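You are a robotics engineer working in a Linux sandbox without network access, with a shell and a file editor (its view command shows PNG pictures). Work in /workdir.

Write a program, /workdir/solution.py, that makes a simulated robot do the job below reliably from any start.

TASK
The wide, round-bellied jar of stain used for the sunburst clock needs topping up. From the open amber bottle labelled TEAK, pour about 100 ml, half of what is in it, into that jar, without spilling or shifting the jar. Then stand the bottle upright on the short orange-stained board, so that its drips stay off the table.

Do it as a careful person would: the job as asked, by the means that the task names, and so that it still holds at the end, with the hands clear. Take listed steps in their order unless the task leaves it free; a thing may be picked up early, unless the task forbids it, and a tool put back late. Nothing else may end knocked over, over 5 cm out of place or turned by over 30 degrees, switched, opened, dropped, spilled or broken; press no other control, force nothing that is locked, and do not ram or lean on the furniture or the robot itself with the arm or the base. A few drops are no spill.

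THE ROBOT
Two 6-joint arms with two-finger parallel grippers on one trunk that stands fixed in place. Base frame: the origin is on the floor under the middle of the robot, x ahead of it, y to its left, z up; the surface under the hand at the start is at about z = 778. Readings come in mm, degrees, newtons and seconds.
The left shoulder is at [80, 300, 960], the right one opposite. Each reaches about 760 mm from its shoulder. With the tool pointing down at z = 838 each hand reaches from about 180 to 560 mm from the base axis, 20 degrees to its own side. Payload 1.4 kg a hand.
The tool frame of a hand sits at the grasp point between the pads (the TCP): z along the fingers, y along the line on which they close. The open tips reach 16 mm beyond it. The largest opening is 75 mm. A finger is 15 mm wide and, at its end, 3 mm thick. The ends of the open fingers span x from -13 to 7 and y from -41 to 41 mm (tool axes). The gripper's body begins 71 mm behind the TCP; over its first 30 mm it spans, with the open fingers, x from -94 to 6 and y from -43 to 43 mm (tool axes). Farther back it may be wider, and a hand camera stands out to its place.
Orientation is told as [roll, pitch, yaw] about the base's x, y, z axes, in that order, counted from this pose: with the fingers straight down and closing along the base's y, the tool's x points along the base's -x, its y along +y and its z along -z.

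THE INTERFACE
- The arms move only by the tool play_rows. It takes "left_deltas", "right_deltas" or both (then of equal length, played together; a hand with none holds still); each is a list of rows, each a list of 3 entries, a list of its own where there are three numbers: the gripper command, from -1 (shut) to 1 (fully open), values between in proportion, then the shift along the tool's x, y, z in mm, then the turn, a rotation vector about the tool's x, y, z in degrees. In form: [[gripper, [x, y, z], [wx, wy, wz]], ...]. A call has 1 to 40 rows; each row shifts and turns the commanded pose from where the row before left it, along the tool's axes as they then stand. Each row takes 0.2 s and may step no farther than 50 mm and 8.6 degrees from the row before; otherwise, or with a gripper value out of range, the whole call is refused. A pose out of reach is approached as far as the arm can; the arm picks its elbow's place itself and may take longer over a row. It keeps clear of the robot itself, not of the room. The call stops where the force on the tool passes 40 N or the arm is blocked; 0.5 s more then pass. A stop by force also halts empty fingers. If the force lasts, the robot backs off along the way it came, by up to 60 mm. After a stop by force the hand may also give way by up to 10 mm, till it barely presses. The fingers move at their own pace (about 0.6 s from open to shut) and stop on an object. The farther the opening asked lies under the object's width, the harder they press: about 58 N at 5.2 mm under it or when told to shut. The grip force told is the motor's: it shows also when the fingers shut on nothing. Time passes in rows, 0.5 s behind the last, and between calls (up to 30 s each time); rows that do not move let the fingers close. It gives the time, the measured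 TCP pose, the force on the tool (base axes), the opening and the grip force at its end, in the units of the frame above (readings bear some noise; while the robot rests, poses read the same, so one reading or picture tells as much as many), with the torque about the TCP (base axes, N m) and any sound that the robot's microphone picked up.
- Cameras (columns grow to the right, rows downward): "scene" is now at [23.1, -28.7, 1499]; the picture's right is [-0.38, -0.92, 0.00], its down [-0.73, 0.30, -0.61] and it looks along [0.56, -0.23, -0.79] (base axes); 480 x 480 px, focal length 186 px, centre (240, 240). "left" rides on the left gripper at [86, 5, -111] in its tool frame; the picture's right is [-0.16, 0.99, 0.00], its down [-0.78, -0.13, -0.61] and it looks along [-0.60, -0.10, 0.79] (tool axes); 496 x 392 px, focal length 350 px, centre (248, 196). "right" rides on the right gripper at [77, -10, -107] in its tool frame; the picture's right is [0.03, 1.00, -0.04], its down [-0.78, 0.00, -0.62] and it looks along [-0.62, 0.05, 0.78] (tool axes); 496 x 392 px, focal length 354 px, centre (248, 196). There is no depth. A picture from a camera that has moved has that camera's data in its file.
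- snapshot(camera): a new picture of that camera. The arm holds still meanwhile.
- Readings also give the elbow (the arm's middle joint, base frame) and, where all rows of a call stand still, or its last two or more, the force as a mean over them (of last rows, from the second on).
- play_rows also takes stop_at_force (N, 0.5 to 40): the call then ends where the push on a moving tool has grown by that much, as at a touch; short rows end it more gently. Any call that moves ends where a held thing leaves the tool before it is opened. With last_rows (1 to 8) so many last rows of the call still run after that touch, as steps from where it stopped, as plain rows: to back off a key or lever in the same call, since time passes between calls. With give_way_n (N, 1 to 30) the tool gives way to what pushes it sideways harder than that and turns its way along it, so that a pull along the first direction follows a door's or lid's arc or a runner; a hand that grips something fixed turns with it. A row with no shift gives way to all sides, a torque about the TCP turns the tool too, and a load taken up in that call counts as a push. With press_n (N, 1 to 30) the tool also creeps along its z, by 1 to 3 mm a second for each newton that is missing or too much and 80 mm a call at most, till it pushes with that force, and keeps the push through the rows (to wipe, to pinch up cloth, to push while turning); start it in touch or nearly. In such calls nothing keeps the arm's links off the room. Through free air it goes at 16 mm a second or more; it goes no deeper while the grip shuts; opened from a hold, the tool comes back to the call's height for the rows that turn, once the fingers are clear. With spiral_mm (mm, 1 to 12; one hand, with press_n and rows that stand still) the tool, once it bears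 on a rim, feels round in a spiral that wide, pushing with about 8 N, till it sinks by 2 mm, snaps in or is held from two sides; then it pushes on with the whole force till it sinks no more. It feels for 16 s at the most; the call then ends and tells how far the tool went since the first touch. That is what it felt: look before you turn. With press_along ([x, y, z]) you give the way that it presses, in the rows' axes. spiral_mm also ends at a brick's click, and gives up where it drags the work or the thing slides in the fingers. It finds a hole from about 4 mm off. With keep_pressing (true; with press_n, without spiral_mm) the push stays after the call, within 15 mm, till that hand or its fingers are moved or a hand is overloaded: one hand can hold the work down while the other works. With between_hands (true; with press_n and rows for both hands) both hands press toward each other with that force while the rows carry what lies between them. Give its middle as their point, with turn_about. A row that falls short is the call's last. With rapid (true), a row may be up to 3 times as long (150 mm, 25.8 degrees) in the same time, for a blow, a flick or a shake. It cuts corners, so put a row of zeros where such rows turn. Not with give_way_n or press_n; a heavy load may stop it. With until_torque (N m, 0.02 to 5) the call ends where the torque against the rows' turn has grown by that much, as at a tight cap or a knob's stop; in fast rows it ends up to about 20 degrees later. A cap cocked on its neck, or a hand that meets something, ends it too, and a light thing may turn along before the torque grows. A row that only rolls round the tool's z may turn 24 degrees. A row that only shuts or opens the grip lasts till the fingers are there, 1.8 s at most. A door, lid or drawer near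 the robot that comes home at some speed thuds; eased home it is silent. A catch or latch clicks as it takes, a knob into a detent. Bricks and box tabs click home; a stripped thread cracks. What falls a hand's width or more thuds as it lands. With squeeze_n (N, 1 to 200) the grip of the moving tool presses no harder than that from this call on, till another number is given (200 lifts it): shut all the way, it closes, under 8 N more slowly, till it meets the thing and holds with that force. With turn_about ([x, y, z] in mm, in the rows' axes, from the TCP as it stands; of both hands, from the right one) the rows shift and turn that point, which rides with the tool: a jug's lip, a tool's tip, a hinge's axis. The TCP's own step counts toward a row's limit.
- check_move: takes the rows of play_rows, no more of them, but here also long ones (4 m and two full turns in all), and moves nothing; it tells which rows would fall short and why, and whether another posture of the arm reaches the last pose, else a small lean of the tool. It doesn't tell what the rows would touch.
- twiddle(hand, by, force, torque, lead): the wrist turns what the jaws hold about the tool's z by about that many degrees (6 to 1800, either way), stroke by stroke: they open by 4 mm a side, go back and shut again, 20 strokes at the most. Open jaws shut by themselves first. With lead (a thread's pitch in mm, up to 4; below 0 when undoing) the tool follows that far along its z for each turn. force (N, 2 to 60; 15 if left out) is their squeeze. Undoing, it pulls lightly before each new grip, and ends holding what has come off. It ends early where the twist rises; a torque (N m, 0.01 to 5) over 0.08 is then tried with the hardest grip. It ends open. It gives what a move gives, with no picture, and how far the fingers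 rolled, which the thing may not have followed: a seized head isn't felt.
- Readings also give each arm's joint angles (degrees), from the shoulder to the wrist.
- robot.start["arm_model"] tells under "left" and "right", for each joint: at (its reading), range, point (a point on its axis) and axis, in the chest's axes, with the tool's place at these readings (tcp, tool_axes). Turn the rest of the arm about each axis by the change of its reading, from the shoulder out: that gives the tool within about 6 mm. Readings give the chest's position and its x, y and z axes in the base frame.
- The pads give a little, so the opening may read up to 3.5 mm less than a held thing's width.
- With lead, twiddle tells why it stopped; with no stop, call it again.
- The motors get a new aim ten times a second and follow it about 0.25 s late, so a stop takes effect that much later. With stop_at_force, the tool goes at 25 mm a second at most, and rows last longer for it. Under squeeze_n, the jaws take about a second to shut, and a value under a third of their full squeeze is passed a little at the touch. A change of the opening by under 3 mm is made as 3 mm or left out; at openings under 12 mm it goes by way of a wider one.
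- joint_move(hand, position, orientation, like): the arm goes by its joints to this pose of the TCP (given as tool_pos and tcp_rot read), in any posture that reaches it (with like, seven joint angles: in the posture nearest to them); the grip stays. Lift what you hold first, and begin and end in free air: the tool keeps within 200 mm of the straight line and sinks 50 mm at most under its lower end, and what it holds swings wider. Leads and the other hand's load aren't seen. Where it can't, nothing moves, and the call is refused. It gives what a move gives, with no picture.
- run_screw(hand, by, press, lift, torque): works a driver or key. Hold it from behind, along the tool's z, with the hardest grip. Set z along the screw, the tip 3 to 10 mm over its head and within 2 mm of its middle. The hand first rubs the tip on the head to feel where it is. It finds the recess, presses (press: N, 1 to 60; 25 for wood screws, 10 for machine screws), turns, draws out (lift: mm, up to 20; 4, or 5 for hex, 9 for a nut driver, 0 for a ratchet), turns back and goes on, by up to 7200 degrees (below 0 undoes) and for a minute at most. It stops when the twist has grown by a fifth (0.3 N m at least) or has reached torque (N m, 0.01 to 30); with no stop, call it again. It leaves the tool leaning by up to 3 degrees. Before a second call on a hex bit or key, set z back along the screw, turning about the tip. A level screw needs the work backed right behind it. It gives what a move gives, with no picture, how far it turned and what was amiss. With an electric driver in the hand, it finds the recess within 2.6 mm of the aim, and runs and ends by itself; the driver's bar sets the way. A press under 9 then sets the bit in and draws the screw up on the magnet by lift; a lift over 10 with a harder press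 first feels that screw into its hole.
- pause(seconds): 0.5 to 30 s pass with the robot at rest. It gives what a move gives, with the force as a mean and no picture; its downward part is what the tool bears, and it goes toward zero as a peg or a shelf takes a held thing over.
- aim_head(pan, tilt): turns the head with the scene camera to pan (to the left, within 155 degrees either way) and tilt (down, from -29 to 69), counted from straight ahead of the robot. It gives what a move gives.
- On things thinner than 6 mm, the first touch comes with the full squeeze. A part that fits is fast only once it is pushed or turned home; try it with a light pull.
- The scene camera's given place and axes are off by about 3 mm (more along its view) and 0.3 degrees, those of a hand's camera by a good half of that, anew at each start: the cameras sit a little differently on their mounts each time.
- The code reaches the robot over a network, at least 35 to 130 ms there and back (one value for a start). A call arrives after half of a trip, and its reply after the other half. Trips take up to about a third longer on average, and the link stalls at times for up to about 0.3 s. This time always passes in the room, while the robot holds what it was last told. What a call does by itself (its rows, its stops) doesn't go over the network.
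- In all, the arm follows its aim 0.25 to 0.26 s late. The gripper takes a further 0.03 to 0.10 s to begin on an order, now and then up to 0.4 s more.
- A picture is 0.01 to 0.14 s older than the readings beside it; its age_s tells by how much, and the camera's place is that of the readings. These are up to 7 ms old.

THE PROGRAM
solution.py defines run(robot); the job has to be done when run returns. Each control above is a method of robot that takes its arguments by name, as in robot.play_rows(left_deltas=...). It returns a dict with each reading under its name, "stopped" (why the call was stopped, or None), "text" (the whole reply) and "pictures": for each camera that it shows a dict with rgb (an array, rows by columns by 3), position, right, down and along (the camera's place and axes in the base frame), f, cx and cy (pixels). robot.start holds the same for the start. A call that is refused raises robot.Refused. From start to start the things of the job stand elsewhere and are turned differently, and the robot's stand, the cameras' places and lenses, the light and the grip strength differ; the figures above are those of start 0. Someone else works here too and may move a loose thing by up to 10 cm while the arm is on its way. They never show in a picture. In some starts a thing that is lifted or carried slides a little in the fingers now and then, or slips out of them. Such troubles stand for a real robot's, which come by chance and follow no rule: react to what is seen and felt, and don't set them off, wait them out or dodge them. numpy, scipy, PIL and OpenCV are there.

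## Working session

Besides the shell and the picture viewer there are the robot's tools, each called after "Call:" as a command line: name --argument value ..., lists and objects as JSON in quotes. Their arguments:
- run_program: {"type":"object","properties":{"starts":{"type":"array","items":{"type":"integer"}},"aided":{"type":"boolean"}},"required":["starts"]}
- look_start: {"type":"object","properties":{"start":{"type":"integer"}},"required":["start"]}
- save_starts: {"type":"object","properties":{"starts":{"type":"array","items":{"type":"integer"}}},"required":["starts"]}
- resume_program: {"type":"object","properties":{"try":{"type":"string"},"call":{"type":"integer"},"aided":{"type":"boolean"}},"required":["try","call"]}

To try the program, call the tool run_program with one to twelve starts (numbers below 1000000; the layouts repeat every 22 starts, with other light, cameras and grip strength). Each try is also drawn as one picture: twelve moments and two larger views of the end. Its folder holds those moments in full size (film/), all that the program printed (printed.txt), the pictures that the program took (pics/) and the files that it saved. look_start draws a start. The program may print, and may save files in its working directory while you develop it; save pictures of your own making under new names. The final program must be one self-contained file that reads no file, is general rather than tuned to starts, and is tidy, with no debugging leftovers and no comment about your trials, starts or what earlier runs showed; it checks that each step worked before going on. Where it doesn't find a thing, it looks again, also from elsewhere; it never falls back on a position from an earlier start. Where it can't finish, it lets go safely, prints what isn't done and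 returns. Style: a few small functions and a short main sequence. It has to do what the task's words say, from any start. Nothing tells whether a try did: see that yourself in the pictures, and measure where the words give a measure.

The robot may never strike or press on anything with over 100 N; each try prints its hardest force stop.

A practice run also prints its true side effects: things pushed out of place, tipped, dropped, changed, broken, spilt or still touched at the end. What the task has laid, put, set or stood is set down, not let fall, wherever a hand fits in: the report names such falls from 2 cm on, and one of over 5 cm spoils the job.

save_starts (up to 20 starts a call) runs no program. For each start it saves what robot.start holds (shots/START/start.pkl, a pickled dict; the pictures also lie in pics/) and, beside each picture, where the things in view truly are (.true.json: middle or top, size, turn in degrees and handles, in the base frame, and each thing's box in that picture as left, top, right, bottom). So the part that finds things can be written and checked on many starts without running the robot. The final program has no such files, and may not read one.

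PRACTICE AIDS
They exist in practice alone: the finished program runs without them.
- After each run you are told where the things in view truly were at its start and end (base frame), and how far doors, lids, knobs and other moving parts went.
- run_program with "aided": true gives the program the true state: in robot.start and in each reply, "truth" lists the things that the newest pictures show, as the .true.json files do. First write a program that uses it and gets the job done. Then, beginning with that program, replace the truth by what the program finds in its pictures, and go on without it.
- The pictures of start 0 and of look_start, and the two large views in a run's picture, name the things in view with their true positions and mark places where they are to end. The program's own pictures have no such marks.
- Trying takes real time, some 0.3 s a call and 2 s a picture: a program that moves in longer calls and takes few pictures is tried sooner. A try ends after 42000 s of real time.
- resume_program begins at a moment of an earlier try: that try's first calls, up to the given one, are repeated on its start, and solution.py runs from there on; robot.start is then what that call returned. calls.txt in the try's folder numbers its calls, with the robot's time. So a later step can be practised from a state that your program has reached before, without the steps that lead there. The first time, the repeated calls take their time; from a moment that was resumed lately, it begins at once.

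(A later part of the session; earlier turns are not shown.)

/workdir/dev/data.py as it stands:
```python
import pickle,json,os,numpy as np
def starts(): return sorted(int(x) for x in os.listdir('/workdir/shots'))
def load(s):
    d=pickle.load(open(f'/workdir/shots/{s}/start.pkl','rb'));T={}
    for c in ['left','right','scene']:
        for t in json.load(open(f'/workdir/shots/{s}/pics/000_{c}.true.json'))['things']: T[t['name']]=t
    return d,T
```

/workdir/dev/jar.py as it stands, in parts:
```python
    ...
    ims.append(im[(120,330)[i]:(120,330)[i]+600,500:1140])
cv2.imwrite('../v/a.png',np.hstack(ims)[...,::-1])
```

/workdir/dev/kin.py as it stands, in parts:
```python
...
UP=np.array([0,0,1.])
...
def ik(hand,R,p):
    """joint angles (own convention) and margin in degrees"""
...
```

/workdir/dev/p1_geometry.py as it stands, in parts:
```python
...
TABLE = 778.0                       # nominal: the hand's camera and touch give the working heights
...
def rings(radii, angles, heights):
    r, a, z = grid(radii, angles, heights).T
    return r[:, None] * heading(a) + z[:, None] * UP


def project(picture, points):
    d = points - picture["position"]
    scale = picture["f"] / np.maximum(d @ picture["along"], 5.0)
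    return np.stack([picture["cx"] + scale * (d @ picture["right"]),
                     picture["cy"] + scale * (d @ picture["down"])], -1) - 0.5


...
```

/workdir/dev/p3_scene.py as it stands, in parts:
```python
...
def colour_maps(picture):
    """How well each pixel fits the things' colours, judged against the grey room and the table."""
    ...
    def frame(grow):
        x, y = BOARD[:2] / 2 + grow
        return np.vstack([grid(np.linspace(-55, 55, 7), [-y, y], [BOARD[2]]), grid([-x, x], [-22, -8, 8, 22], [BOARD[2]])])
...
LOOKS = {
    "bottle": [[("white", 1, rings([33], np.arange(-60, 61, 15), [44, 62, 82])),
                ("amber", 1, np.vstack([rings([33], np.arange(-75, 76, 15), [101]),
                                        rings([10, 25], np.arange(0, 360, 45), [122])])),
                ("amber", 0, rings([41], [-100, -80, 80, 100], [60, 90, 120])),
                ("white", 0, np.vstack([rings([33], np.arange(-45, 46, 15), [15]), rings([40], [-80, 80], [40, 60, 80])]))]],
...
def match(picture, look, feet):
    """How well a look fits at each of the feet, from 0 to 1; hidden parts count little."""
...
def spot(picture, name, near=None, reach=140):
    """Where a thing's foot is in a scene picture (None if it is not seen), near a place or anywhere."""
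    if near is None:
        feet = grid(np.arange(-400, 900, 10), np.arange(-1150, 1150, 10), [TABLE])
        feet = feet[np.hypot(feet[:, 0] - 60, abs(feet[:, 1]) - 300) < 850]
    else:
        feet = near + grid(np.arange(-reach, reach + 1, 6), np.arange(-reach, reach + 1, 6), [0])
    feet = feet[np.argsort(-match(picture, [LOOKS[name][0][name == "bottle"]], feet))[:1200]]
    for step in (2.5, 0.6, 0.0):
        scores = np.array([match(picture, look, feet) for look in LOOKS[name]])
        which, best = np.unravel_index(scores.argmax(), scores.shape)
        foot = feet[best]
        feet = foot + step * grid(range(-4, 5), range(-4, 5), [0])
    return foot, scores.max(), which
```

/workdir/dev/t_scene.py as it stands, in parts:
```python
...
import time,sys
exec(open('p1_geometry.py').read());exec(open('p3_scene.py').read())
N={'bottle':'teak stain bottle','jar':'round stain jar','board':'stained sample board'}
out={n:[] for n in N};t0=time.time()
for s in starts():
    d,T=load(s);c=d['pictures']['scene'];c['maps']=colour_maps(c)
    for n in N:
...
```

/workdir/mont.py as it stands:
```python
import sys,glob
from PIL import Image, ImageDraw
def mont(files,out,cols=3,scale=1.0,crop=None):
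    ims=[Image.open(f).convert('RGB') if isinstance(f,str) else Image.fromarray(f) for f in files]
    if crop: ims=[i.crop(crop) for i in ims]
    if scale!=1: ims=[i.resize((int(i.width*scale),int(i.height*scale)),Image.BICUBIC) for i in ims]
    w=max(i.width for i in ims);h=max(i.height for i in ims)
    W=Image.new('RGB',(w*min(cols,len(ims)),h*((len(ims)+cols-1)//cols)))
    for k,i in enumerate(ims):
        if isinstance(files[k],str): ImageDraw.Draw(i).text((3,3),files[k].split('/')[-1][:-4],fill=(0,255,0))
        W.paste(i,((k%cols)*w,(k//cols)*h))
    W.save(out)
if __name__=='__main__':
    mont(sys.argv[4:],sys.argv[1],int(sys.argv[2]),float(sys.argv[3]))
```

View /workdir/v/a.png

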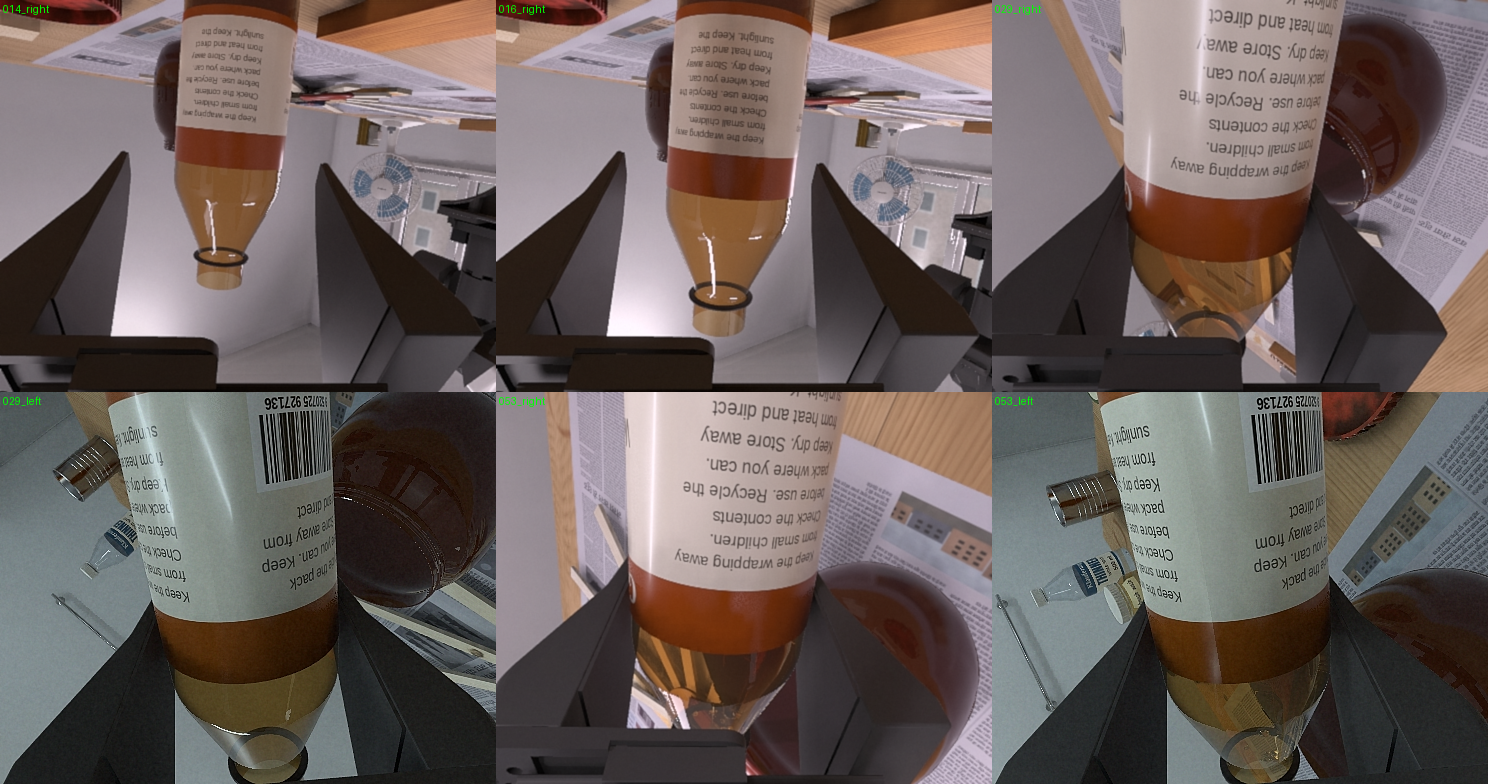

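```bash
cd /workdir/dev && cat > t1.py <<'E'
from data import *
import sys;sys.path.insert(0,'..')
from mont import mont
exec(open('p1_geometry.py').read());exec(open('p3_scene.py').read())
rows=[]
for s in starts():
    d,T=load(s);c=d['pictures']['scene'];c['maps']=colour_maps(c);c['clear']=np.ones((480,480),np.float32)
    P=np.array(T['teak stain bottle']['centre']);f,sc,_=spot(c,'bottle',np.r_[P[:2],TABLE],20)
    rows.append((sc,s,[round(float(match(c,[l],f[None])[0]),2) for l in LOOKS['bottle'][0]],c,P,f))
rows.sort(key=lambda r:r[0]);ims=[]
for sc,s,parts,c,P,f in rows[:10]+[r for r in rows if r[1] in (15,37)]:
    print(s,round(sc,2),parts);u,v=project(c,P).astype(int)
    im=cv2.resize(c['rgb'][v-45:v+20,u-32:u+33],None,fx=6,fy=6,interpolation=cv2.INTER_NEAREST);cv2.putText(im,str(s),(5,20),0,.7,(0,255,0),2);ims.append(im)
mont(ims,'../v/a.png',4)
E
python3 t1.py
```

```text
15 0.33 [0.55, 0.76, 0.78, 1.0]
63 0.34 [0.47, 0.83, 0.86, 1.0]
35 0.34 [0.8, 0.87, 0.51, 0.96]
26 0.35 [0.49, 0.74, 0.95, 0.99]
37 0.35 [0.51, 0.86, 0.8, 1.0]
13 0.36 [0.7, 0.88, 0.61, 0.97]
4 0.37 [0.63, 0.66, 0.89, 0.99]
57 0.38 [0.72, 0.91, 0.58, 0.98]
19 0.38 [0.55, 0.78, 0.89, 1.0]
41 0.39 [0.56, 0.77, 0.92, 0.99]
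15 0.33 [0.55, 0.76, 0.78, 1.0]
37 0.35 [0.51, 0.86, 0.8, 1.0]
```

View /workdir/v/a.png

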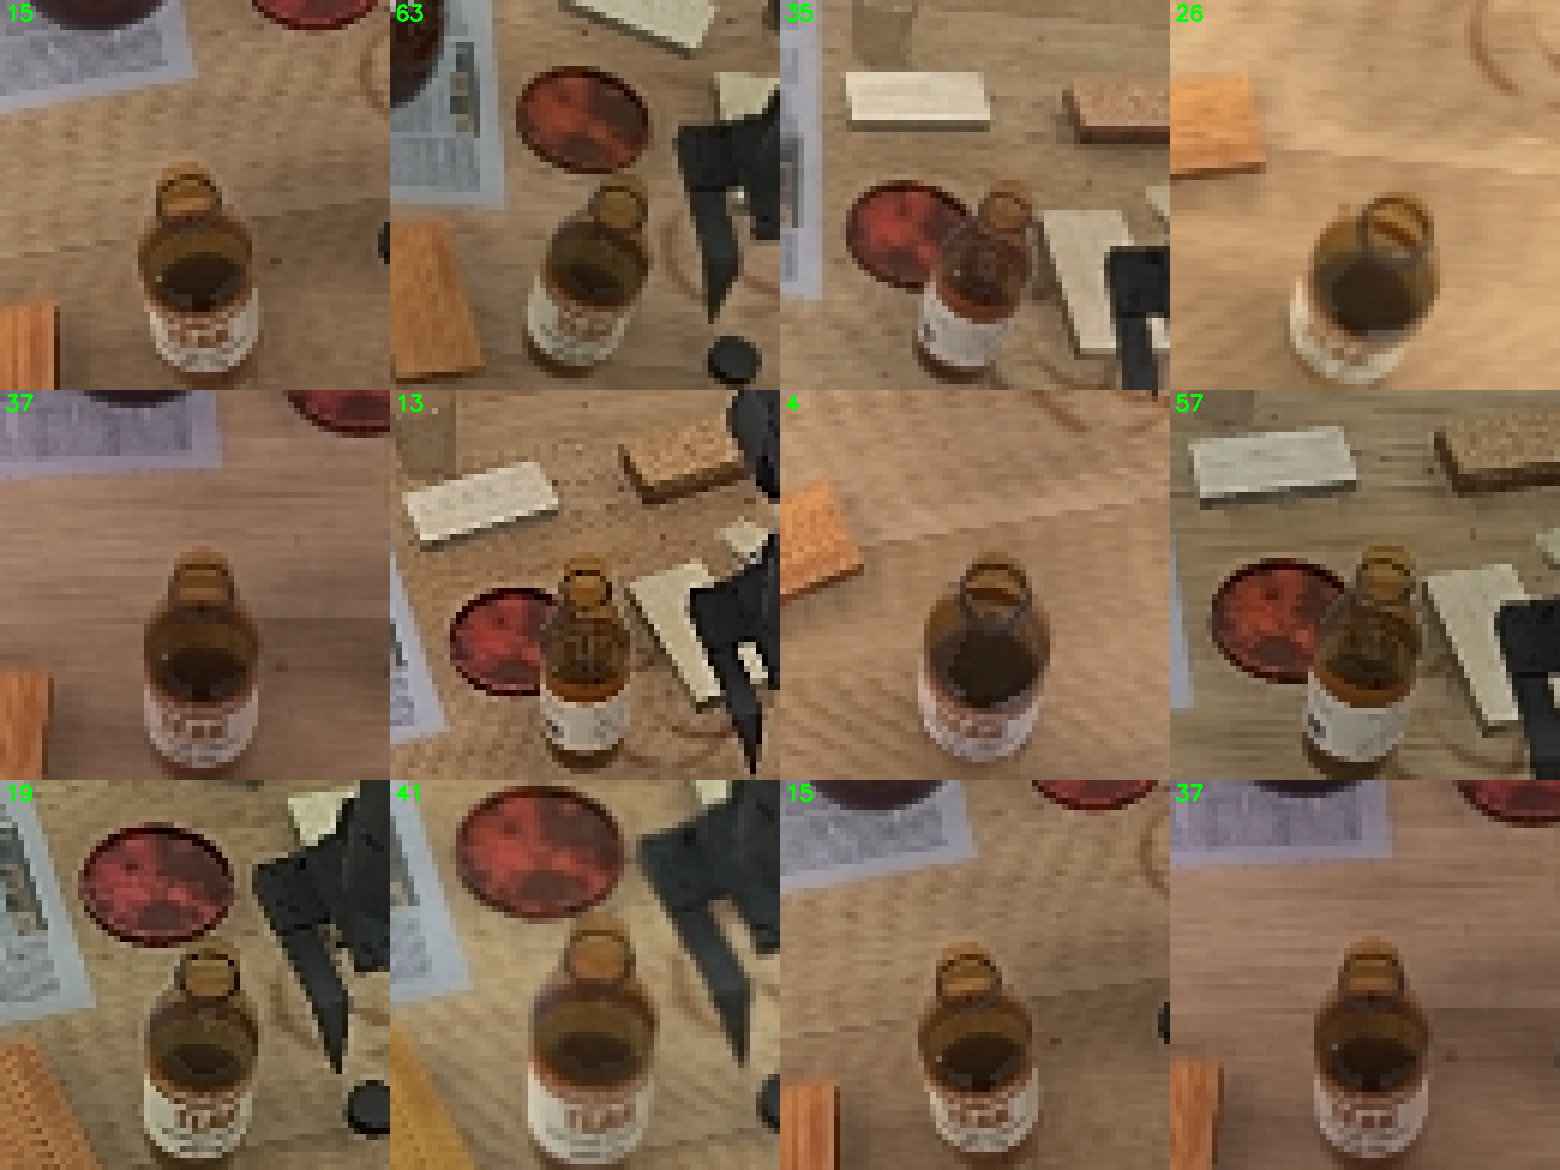

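```bash
cd /workdir/dev && cat > t1.py <<'E'
from data import *
import sys,time
exec(open('p1_geometry.py').read());exec(open('p3_scene.py').read())
np.set_printoptions(precision=2,suppress=True,linewidth=200)
D=[]
for s in starts():
    d,T=load(s);c=d['pictures']['scene'];c['maps']=colour_maps(c);D.append((s,c,np.array(T['teak stain bottle']['centre'])))
def ev(look):
    LOOKS['bottle']=[look];o=[]
    for s,c,P in D:
        c['clear']=np.ones((480,480),np.float32)
        P2=c['position']+(P-c['position'])*(TABLE+94-c['position'][2])/(P[2]-c['position'][2])
        f,sc,_=spot(c,'bottle')
        u,v=project(c,P);cv2.circle(c['clear'],(int(u),int(v)),int(80*c['f']/((P-c['position'])@c['along'])),0,-1)
        f2,sc2,_=spot(c,'bottle');o.append([s,*(f-P2)[:2],sc,sc2,*f2[:2]])
    o=np.array(o);e=np.hypot(o[:,1],o[:,2]);g=e<25
    print('mean',o[g,1:3].mean(0),'sd',o[g,1:3].std(0),'max',e[g].max(),'bad',o[~g,:4].tolist())
    print('  low',o[g][np.argsort(o[g,3])[:5]][:,[0,3]].ravel(),'median',np.median(o[:,3]).round(2),'\n  rivals',o[np.argsort(-o[:,4])[:5]][:,[0,4,5,6]].ravel())
ev([("amber", 1, np.vstack([rings([33], np.arange(-75, 76, 15), [104]), rings([10, 24], np.arange(0, 360, 45), [122]), rings([5],[-90,90],[165,180])])),
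    ("white", 1, np.vstack([rings([33], np.arange(-60, 61, 12), [42, 52]),rings([32],[-65,65],[62,72,82])])),
    ("amber", 0, np.vstack([rings([41], [-90, 90], [60, 90, 120]),rings([32],[-125,-100,100,125],[160,185])])),
    ("white", 0, np.vstack([rings([35], np.arange(-45, 46, 15), [15]), rings([42], [-80, 80], [40, 60, 80])]))])
E
sed -i 's/\[LOOKS\[name\]\[0\]\[name == "bottle"\]\]/LOOKS[name][0][:1]/' p3_scene.py; time python3 t1.py
```

```text
mean [ 3.44 -1.73] sd [4.4 4.3] max 17.469128493312354 bad []
  low [50.    0.31 72.    0.34 28.    0.34  6.    0.35 20.    0.36] median 0.48 
  rivals [  40.      0.35  531.9   -24.4    62.      0.33  518.8   -10.7     6.      0.33  138.1  -793.8    18.      0.33  520.7   -19.4    59.      0.3   607.5   -71.9 ]
real	0m8.271s
user	0m7.761s
sys	0m1.138s
```

```bash
cd /workdir/dev && cat > t2.py <<'E'
exec(open('t1.py').read().replace("        f2,sc2","        J=spot(c,'jar')[0]+60*UP;u,v=project(c,J);cv2.circle(c['clear'],(int(u),int(v)),int(80*c['f']/((J-c['position'])@c['along'])),0,-1)\n        f2,sc2"))
sys.path.insert(0,'..')
from mont import mont
rows=[]
for s,c,P in D:
    c['clear']=np.ones((480,480),np.float32)
    f,sc,_=spot(c,'bottle',np.r_[P[:2],TABLE],20)
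    rows.append((sc,s,[round(float(match(c,[l],f[None])[0]),2) for l in LOOKS['bottle'][0]],c,P,f))
rows.sort(key=lambda r:r[0]);ims=[]
for sc,s,parts,c,P,f in rows[:8]:
    print(s,round(sc,2),parts);u,v=project(c,P).astype(int)
    im=cv2.resize(c['rgb'][v-35:v+25,u-30:u+30],None,fx=5,fy=5,interpolation=cv2.INTER_NEAREST);cv2.putText(im,str(s),(5,20),0,.7,(0,255,0),2);ims.append(im)
mont(ims,'../v/a.png',4)
E
python3 t2.py
```

```text
mean [ 3.44 -1.73] sd [4.4 4.3] max 17.469128493312354 bad []
  low [50.    0.31 72.    0.34 28.    0.34  6.    0.35 20.    0.36] median 0.48 
  rivals [  63.      0.27  728.1   832.5    30.      0.24  491.8   934.3     6.      0.22  655.1  -311.9     9.      0.22  520.7   949.4    47.      0.22  213.1   764.3 ]
50 0.31 [0.89, 0.67, 0.56, 0.92]
72 0.34 [0.95, 0.73, 0.53, 0.93]
28 0.34 [0.87, 0.69, 0.58, 0.95]
6 0.35 [0.89, 0.73, 0.57, 0.95]
20 0.35 [0.88, 0.65, 0.64, 0.97]
65 0.37 [0.92, 0.6, 0.69, 0.98]
8 0.38 [0.9, 0.55, 0.79, 0.98]
42 0.38 [0.87, 0.68, 0.67, 0.95]
```

View /workdir/v/a.png

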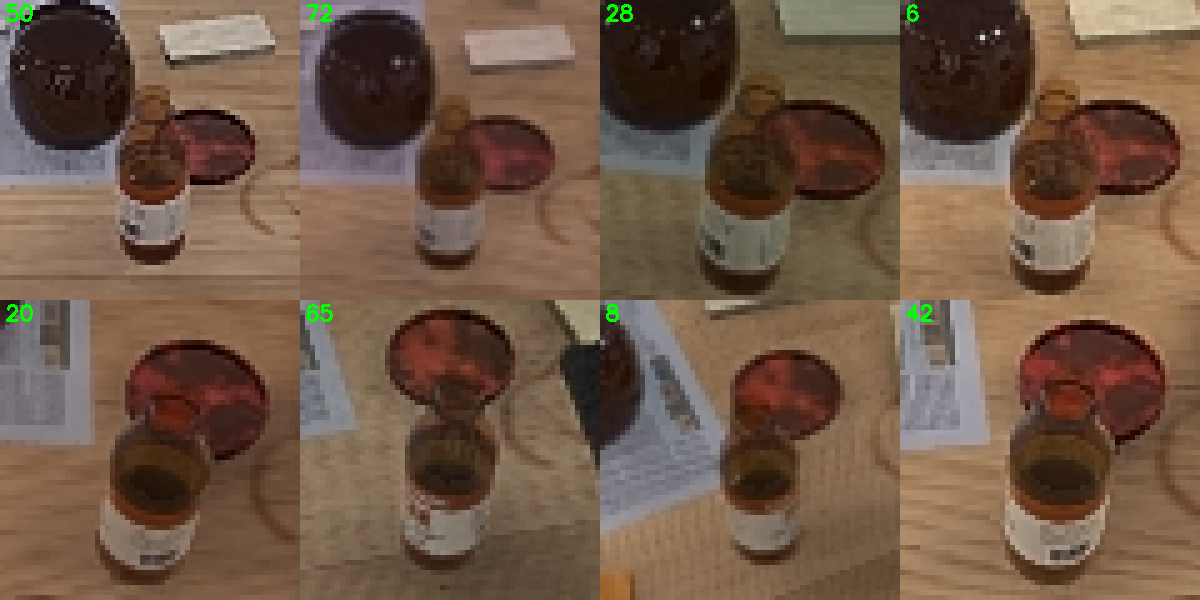

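```bash
cd /workdir/dev && cat > p1_geometry.py <<'E'
"""Pours about 100 ml of teak stain into the round jar and stands the bottle on the stained board.

Lengths are in mm, angles in degrees. A pose is (rotation matrix, position); a round thing is
given by (foot, axis).
"""
import cv2
import numpy as np
from scipy.ndimage import gaussian_filter1d
from scipy.optimize import least_squares
from scipy.spatial.transform import Rotation

POUR_ML = 100.0
X, Y, UP = np.eye(3)
SIDE = {"left": 1, "right": -1}
TABLE = 778.0                       # nominal: the hand's camera and touch give the working heights
BOARD = np.array([130.0, 65.0, 16.0])
# Round things: their profile, the heights at which their flanks show, and the rings that show on
# them as (height, radius, from angle, to angle), the angles counted from the camera's side.
BOTTLE = {"z": [0, 8, 121, 128, 136, 166, 188], "r": [29, 33.2, 33.2, 31.4, 28.1, 14.5, 14.5],
          "flanks": np.r_[10:119:3, 138:163:3, 178:187:4],
          "rings": [(34.4, 33.2, -60, 60), (91.1, 33.2, -60, 60), (110.6, 33.2, -60, 60)]}
JAR = {"z": [0, 5, 15, 30, 45, 60, 75, 90, 100, 107, 112, 122.5],
       "r": [45, 55, 61.5, 66.5, 68.5, 69, 67.5, 64.5, 60.3, 56, 53.3, 53.3],
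       "flanks": np.r_[7:100:2.5], "rings": [(122.5, 53.3, 100, 180), (122.5, 53.3, 180, 260), (5, 55, -40, 40)]}
GRIP_HEIGHT, GRIP_PITCH, GRIP_DEPTH = 94.0, 20.0, 4.0
CLEAR_HEIGHT = 270.0                # of the hand over the table, clear of all that stands there
WRIST = np.array([-44.0, 0, -166.3])    # on the axis of the wrist's roll, in the tool's frame


class Trouble(Exception):
    """A step did not work."""


# ---------------------------------------------------------------- geometry

def unit(v):
    return v / (np.linalg.norm(v, axis=-1, keepdims=True) + 1e-12)


def dot(a, b):
    return (a * b).sum(-1)


def turn(axis, angle):
    return Rotation.from_rotvec(axis * np.radians(angle)[..., None]).as_matrix()


def turn_vector(rotation):
    return Rotation.from_matrix(rotation).as_rotvec(degrees=True)


def heading(azimuth):
    a = np.radians(azimuth)
    return np.stack([np.cos(a), np.sin(a), 0 * a], -1)


def angle_about(axis, a, b):
    """The angle from a to b, both square to the axis."""
    return np.degrees(np.arctan2(dot(np.cross(a, b), axis), dot(a, b)))


def angle_between(a, b):
    return angle_about(unit(np.cross(a, b)), a, b)


def align(a, b):
    """The shortest rotation that takes direction a to direction b."""
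    return turn(unit(np.cross(a, b)), angle_between(a, b))


def facing(azimuth, pitch, roll=0.0):
    """The tool's rotation when it points along an azimuth, pitched down and rolled."""
    return turn(UP, azimuth) @ turn(Y, 90.0 + pitch) @ turn(UP, roll)


def ramp(x, zero, one):
    return np.clip((x - zero) / (one - zero), 0, 1)


def grid(*axes):
    return np.stack(np.meshgrid(*axes, indexing="ij"), -1).reshape(-1, len(axes)).astype(float)


def rings(radii, angles, heights):
    r, a, z = grid(radii, angles, heights).T
    return r[:, None] * heading(a) + z[:, None] * UP


def project(picture, points):
    d = points - picture["position"]
    scale = picture["f"] / np.maximum(d @ picture["along"], 5.0)
    return np.stack([picture["cx"] + scale * (d @ picture["right"]),
                     picture["cy"] + scale * (d @ picture["down"])], -1) - 0.5


def sample(image, pixels):
    flat = pixels.reshape(-1, pixels.shape[-2], 2).astype(np.float32)
    values = cv2.remap(image, flat[..., 0], flat[..., 1], cv2.INTER_LINEAR)
    return values.reshape(pixels.shape[:-1] + image.shape[2:])


def clear_of(picture, bodies):
    """1 where none of the convex bodies, each given by points, shows in the picture, else 0."""
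    clear = np.ones(picture["rgb"].shape[:2], np.float32)
    for points in bodies:
        cv2.fillConvexPoly(clear, cv2.convexHull(project(picture, points).round().astype(np.int32)), 0)
    return clear
E
cat > p2_arm.py <<'E'


# ---------------------------------------------------------------- the arms

def arm_base(hand):
    return np.array([60.0, 300 * SIDE[hand], 960])


def posture(hand, rotation, position):
    """The places and axes of an arm's six joints at a tool pose, and the least angle left to a limit."""
    wrist, tool = position + rotation @ WRIST, rotation[..., 2]
    base = arm_base(hand) + 0 * wrist
    out = unit((wrist - base) * [1, 1, 0])
    across = np.cross(UP, out)
    link = unit(tool - dot(tool, across)[..., None] * across)
    yaw_axis = np.cross(across, link)
    shoulder, cuff = base + 20 * out, wrist - 74 * link
    span = np.linalg.norm(cuff - shoulder, axis=-1, keepdims=True)
    cosine = np.clip((span ** 2 + 264 ** 2 - 252.2 ** 2) / (2 * 264 * span), -1, 1)
    line = (cuff - shoulder) / span
    elbow = shoulder + 264 * (cosine * line + np.sqrt(1 - cosine ** 2) * np.cross(line, across))
    angles = np.stack([angle_about(UP, X, out), angle_about(across, UP, elbow - shoulder),
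                       angle_about(across, elbow - shoulder, cuff - elbow) + 13.8,
                       angle_about(across, cuff - elbow, link) - 13.8, angle_about(yaw_axis, link, tool),
                       angle_about(tool, yaw_axis, rotation[..., 0])], -1)
    margin = np.minimum(angles - [-148, -88, 30, -88, -88, -118], [148, 118, 175, 88, 88, 118] - angles)
    return (np.stack([base, shoulder, elbow, cuff, wrist, wrist], -2),
            np.stack([UP + 0 * out, across, across, across, yaw_axis, tool], -2), margin.min(-1))


class Arm:
    """One arm. Its poses are the readings corrected by what is known of the joints' offsets."""

    def __init__(self, robot, hand):
        self.robot, self.hand = robot, hand
        self.grip, self.offsets = 1.0, DROOP
        self.held = None            # the bottle in the tool's frame
        self.read(robot.start)
        self.aim = self.reading
        (rotation, position), camera = self.reading, robot.start["pictures"][hand]
        self.camera = dict(camera, position=(camera["position"] - position) @ rotation,
                           **{key: camera[key] @ rotation for key in ("right", "down", "along")})

    def read(self, reply):
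        turned = Rotation.from_euler("xyz", reply[self.hand + "_tcp_rot"], degrees=True).as_matrix()
        self.reading = turned * [-1, 1, -1], np.array(reply[self.hand + "_tool_pos"], float)
        self.width = reply[self.hand + "_width"]

    def leverage(self, pose, point):
        """How a degree at each joint turns the tool, and how it shifts a point that rides with it."""
        joints, axes, _ = posture(self.hand, *pose)
        return axes, np.radians(np.cross(axes, point - joints))

    def error(self, reading):
        spin, shift = self.leverage(reading, reading[1])
        return turn(self.offsets @ spin, 1.0), self.offsets @ shift

    @property
    def pose(self):
        spin, shift = self.error(self.reading)
        return spin @ self.reading[0], shift + self.reading[1]

    def to_room(self, foot, axis):
        rotation, position = self.pose
        return position + rotation @ foot, rotation @ axis

    def to_tool(self, foot, axis):
        rotation, position = self.pose
        return (foot - position) @ rotation, axis @ rotation

    def calibrate(self, seen, place):
        """Estimates the joints' offsets from the hand's view of a thing that stands upright at a place."""
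        foot, axis = self.to_room(*seen)
        spin, shift = self.leverage(self.reading, foot)
        model = np.vstack([spin.T[:2] / 0.4, shift.T / 7, np.diag(1 / OFFSET_SPREAD)])
        misfit = np.r_[turn_vector(align(axis, UP))[:2] / 0.4, (place - foot) / 7, (DROOP - self.offsets) / OFFSET_SPREAD]
        self.offsets = self.offsets + np.linalg.lstsq(model, misfit, rcond=None)[0]

    def play(self, aims):
        for first in range(0, len(aims), 40):
            rows = []
            for aim in aims[first:first + 40]:
                (rotation, position), self.aim = self.aim, aim
                rows.append([self.grip, ((aim[1] - position) @ rotation).tolist(),
                             turn_vector(rotation.T @ aim[0]).tolist()])
            reply = self.robot.play_rows(**{self.hand + "_deltas": rows})
            self.read(reply)
            if reply["stopped"] or "out of reach" in reply["text"]:
                self.aim = self.reading
                raise Trouble(f"the {self.hand} arm stopped: {reply['stopped'] or 'out of reach'}")

    def go(self, rotation, position, pace=20.0):
        """Swings round the arm's base to a pose, at most `pace` mm a row, allowing for the joints' lag."""
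        wanted = rotation, position
        for _ in range(3):
            spin, shift = self.error(wanted)
            wanted = spin.T @ rotation, position - shift
        end = self.aim[0] @ self.reading[0].T @ wanted[0], self.aim[1] - self.reading[1] + wanted[1]
        base, start = arm_base(self.hand), self.aim
        a, b = ((p + r @ WRIST - base) * [1, 1, 0] for r, p in (start, end))
        swing = angle_about(UP, a, b)
        rest = turn_vector(turn(UP, -swing) @ end[0] @ start[0].T)
        way = max(np.linalg.norm(end[1] - start[1]), np.linalg.norm(b - a), 4 * (abs(swing) + np.linalg.norm(rest)))
        aims = []
        for s in np.sin(np.linspace(0, np.pi / 2, 2 + int(1.6 * way / pace))[1:]) ** 2:
            r = turn(UP, s * swing) @ turn(rest, s) @ start[0]
            p = base + turn(UP, s * swing) @ ((1 - s) * a + s * turn(UP, -swing) @ b) - r @ WRIST
            aims.append((r, np.r_[p[:2], (1 - s) * start[1][2] + s * end[1][2]]))
        self.play(aims)

    def settle(self, rotation, position, pace=20.0, within=3.0):
        """Goes to a pose and makes up for what friction leaves undone."""
        for _ in range(3):
            self.go(rotation, position, pace)
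            if np.linalg.norm(self.pose[1] - position) < within:
                break

    def shift(self, step, pace=20.0):
        self.go(self.pose[0], self.pose[1] + step, pace)

    def roll(self, angle, pace=2.0):
        """Turns the last joint alone, at most `pace` degrees a row."""
        rotation, position = self.aim
        rolled = rotation @ turn(UP, np.linspace(0, angle, 2 + int(abs(angle) / pace))[1:])
        self.play([(r, position + (rotation - r) @ WRIST) for r in rolled])

    def set_grip(self, grip):
        self.grip = grip
        self.play([self.aim] * 3)

    def gripper(self):
        """The gripper's body and fingers as convex bodies in the tool's frame."""
        half = self.width / 2
        finger = np.vstack([grid([-13, 7], [half, half + 4], [16]), grid([-94, 7], [half, half + 24], [-66])])
        return [grid([-94, 7], [-55, 55], [-100, -58]), finger, finger * [1, -1, 1]]

    def bodies(self):
        """The whole arm and what it holds as convex bodies in the room."""
        rotation, position = self.pose
        chain = np.vstack([posture(self.hand, rotation, position)[0][:5], position + rotation @ [-44, 0, -110]])
        ball = np.vstack([rings([42], np.arange(0, 360, 45), [-20, 20]), [45 * UP, -45 * UP]])
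        carried = self.gripper() + [np.vstack([ball / 2 + self.camera["position"], ball / 2 + [0, 0, -110]])]
        carried += [surface(BOTTLE, *self.held)] if self.held else []
        return ([np.vstack([a + ball, b + ball]) for a, b in zip(chain, chain[1:])]
                + [position + points @ rotation.T for points in carried])

    def picture(self):
        """A new picture of the hand's camera, placed in the tool's frame."""
        picture = dict(self.camera, rgb=self.robot.snapshot(camera=self.hand)["pictures"][self.hand]["rgb"])
        return dict(picture, clear=clear_of(picture, self.gripper()))
E
cat > t_ik.py <<'E'
exec(open('p1_geometry.py').read());DROOP=np.zeros(6);exec(open('p2_arm.py').read())
import kin
rs=np.random.RandomState(0)
R=facing(rs.uniform(-90,90,2000),rs.uniform(0,80,2000),rs.uniform(-90,90,2000));p=rs.uniform([250,-300,850],[650,300,1100],(2000,3))
a=posture('left',R,p)[2];b=kin.ik('left',R,p)[1];print(abs(a-b)[b>-10].max(),(b>0).mean(),((a>0)!=(b>0)).sum())
# joint offsets from the logged runs with truth
import pickle
np.set_printoptions(precision=2,suppress=True,linewidth=200)
for run,h in (('008_start2','right'),('008_start1','left'),('008_start7',None),('004_start2','right')):
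    L=pickle.load(open(f'../runs/{run}/log.pkl','rb'));D=[]
    for n,k,r in L:
        if n!='play_rows' or not r.get('truth'): continue
        hh=list(k)[0][:-7]
        T=r['truth'];T=T.get('things',T) if isinstance(T,dict) else T
        t=[x for x in T if x['name']=='teak stain bottle']
        if t and 59.5<r[hh+'_width']<62:
            h=hh;D.append((Rotation.from_euler('xyz',r[h+'_tcp_rot'],degrees=True).as_matrix()*[-1,1,-1],np.array(r[h+'_tool_pos']),np.array(t[0]['centre']),t[0]['tilt']))
    def res(x):
        o=[]
        for R,p,c,tl in D:
            j,ax,_=posture(h,R,p);P=p+R@x[6:9];a=turn(x[:6]@ax,1.)@R@turn(Y,x[9])@-X
            o+=[*(P+x[:6]@np.radians(np.cross(ax,P-j))-c),2*(angle_between(a,UP)-tl)*(tl>10)]
        return np.r_[o,x[:6]*1,x[7]*10]
    s=least_squares(res,np.zeros(10),loss='soft_l1',f_scale=2);print(run,h,len(D),s.x);print(s.fun[:-7].reshape(-1,4)[:8].T,s.fun[:-7].reshape(-1,4).std(0))
E
python3 t_ik.py
```

```text
0.060349146302499435 0.454 1
008_start2 right 18 [ -0.75   1.59  -0.47   0.65  -1.73  -4.52  15.81  -0.02  -1.15 -15.13]
[[-4.18 -2.62  0.39  0.27  2.01  1.52  0.53 -0.41]
 [ 0.58  0.79  0.89  0.16 -0.8  -0.87  0.27 -0.83]
 [-1.27  1.21  1.91 -1.96  0.99 -0.11 -0.75 -0.11]
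 [ 0.   -0.   -0.   -0.    0.9   0.09 -0.41 -0.16]] [1.46 1.46 1.02 0.32]
008_start1 left 29 [  0.71   1.25  -1.11   2.48  -0.39   0.73   9.96   0.01   8.59 -12.1 ]
[[-3.05 -2.32  0.07  2.14  1.79 -1.06 -1.4   0.08]
 [-7.91 -8.61 -6.93  6.13  0.93 -1.64 -2.44  0.25]
 [ 4.71  5.59  7.18  0.74  0.59 -0.63 -0.56  0.05]
 [-0.   -0.    0.    0.    0.09  0.54 -0.1   0.44]] [1.06 2.92 2.23 0.2 ]
008_start7 left 4 [-0.37 -0.63  1.05 -0.58 -0.96  0.28 19.03  0.    3.62  0.  ]
[[-1.52 -0.79  0.7   0.43]
 [-2.05 -1.03  1.16  2.31]
 [-0.46  0.83  0.17 -0.6 ]
 [ 0.    0.    0.    0.  ]] [0.9  1.72 0.57 0.  ]
004_start2 right 18 [ -0.84  -0.26   0.73   3.72  -0.79  -1.4   20.42  -0.01  12.93 -25.8 ]
[[ -5.01   0.82   2.84   0.93  -0.04  -0.5   -0.31  -0.59]
 [  1.74   4.24  -2.33  -0.43   0.32   0.11   0.18   0.57]
 [-17.58   0.59   0.03   0.63   0.54   0.22   0.63  -0.18]
 [  0.     0.    -0.    -0.11   1.01  -0.75  -0.29   0.59]] [1.42 1.46 4.09 0.59]
```

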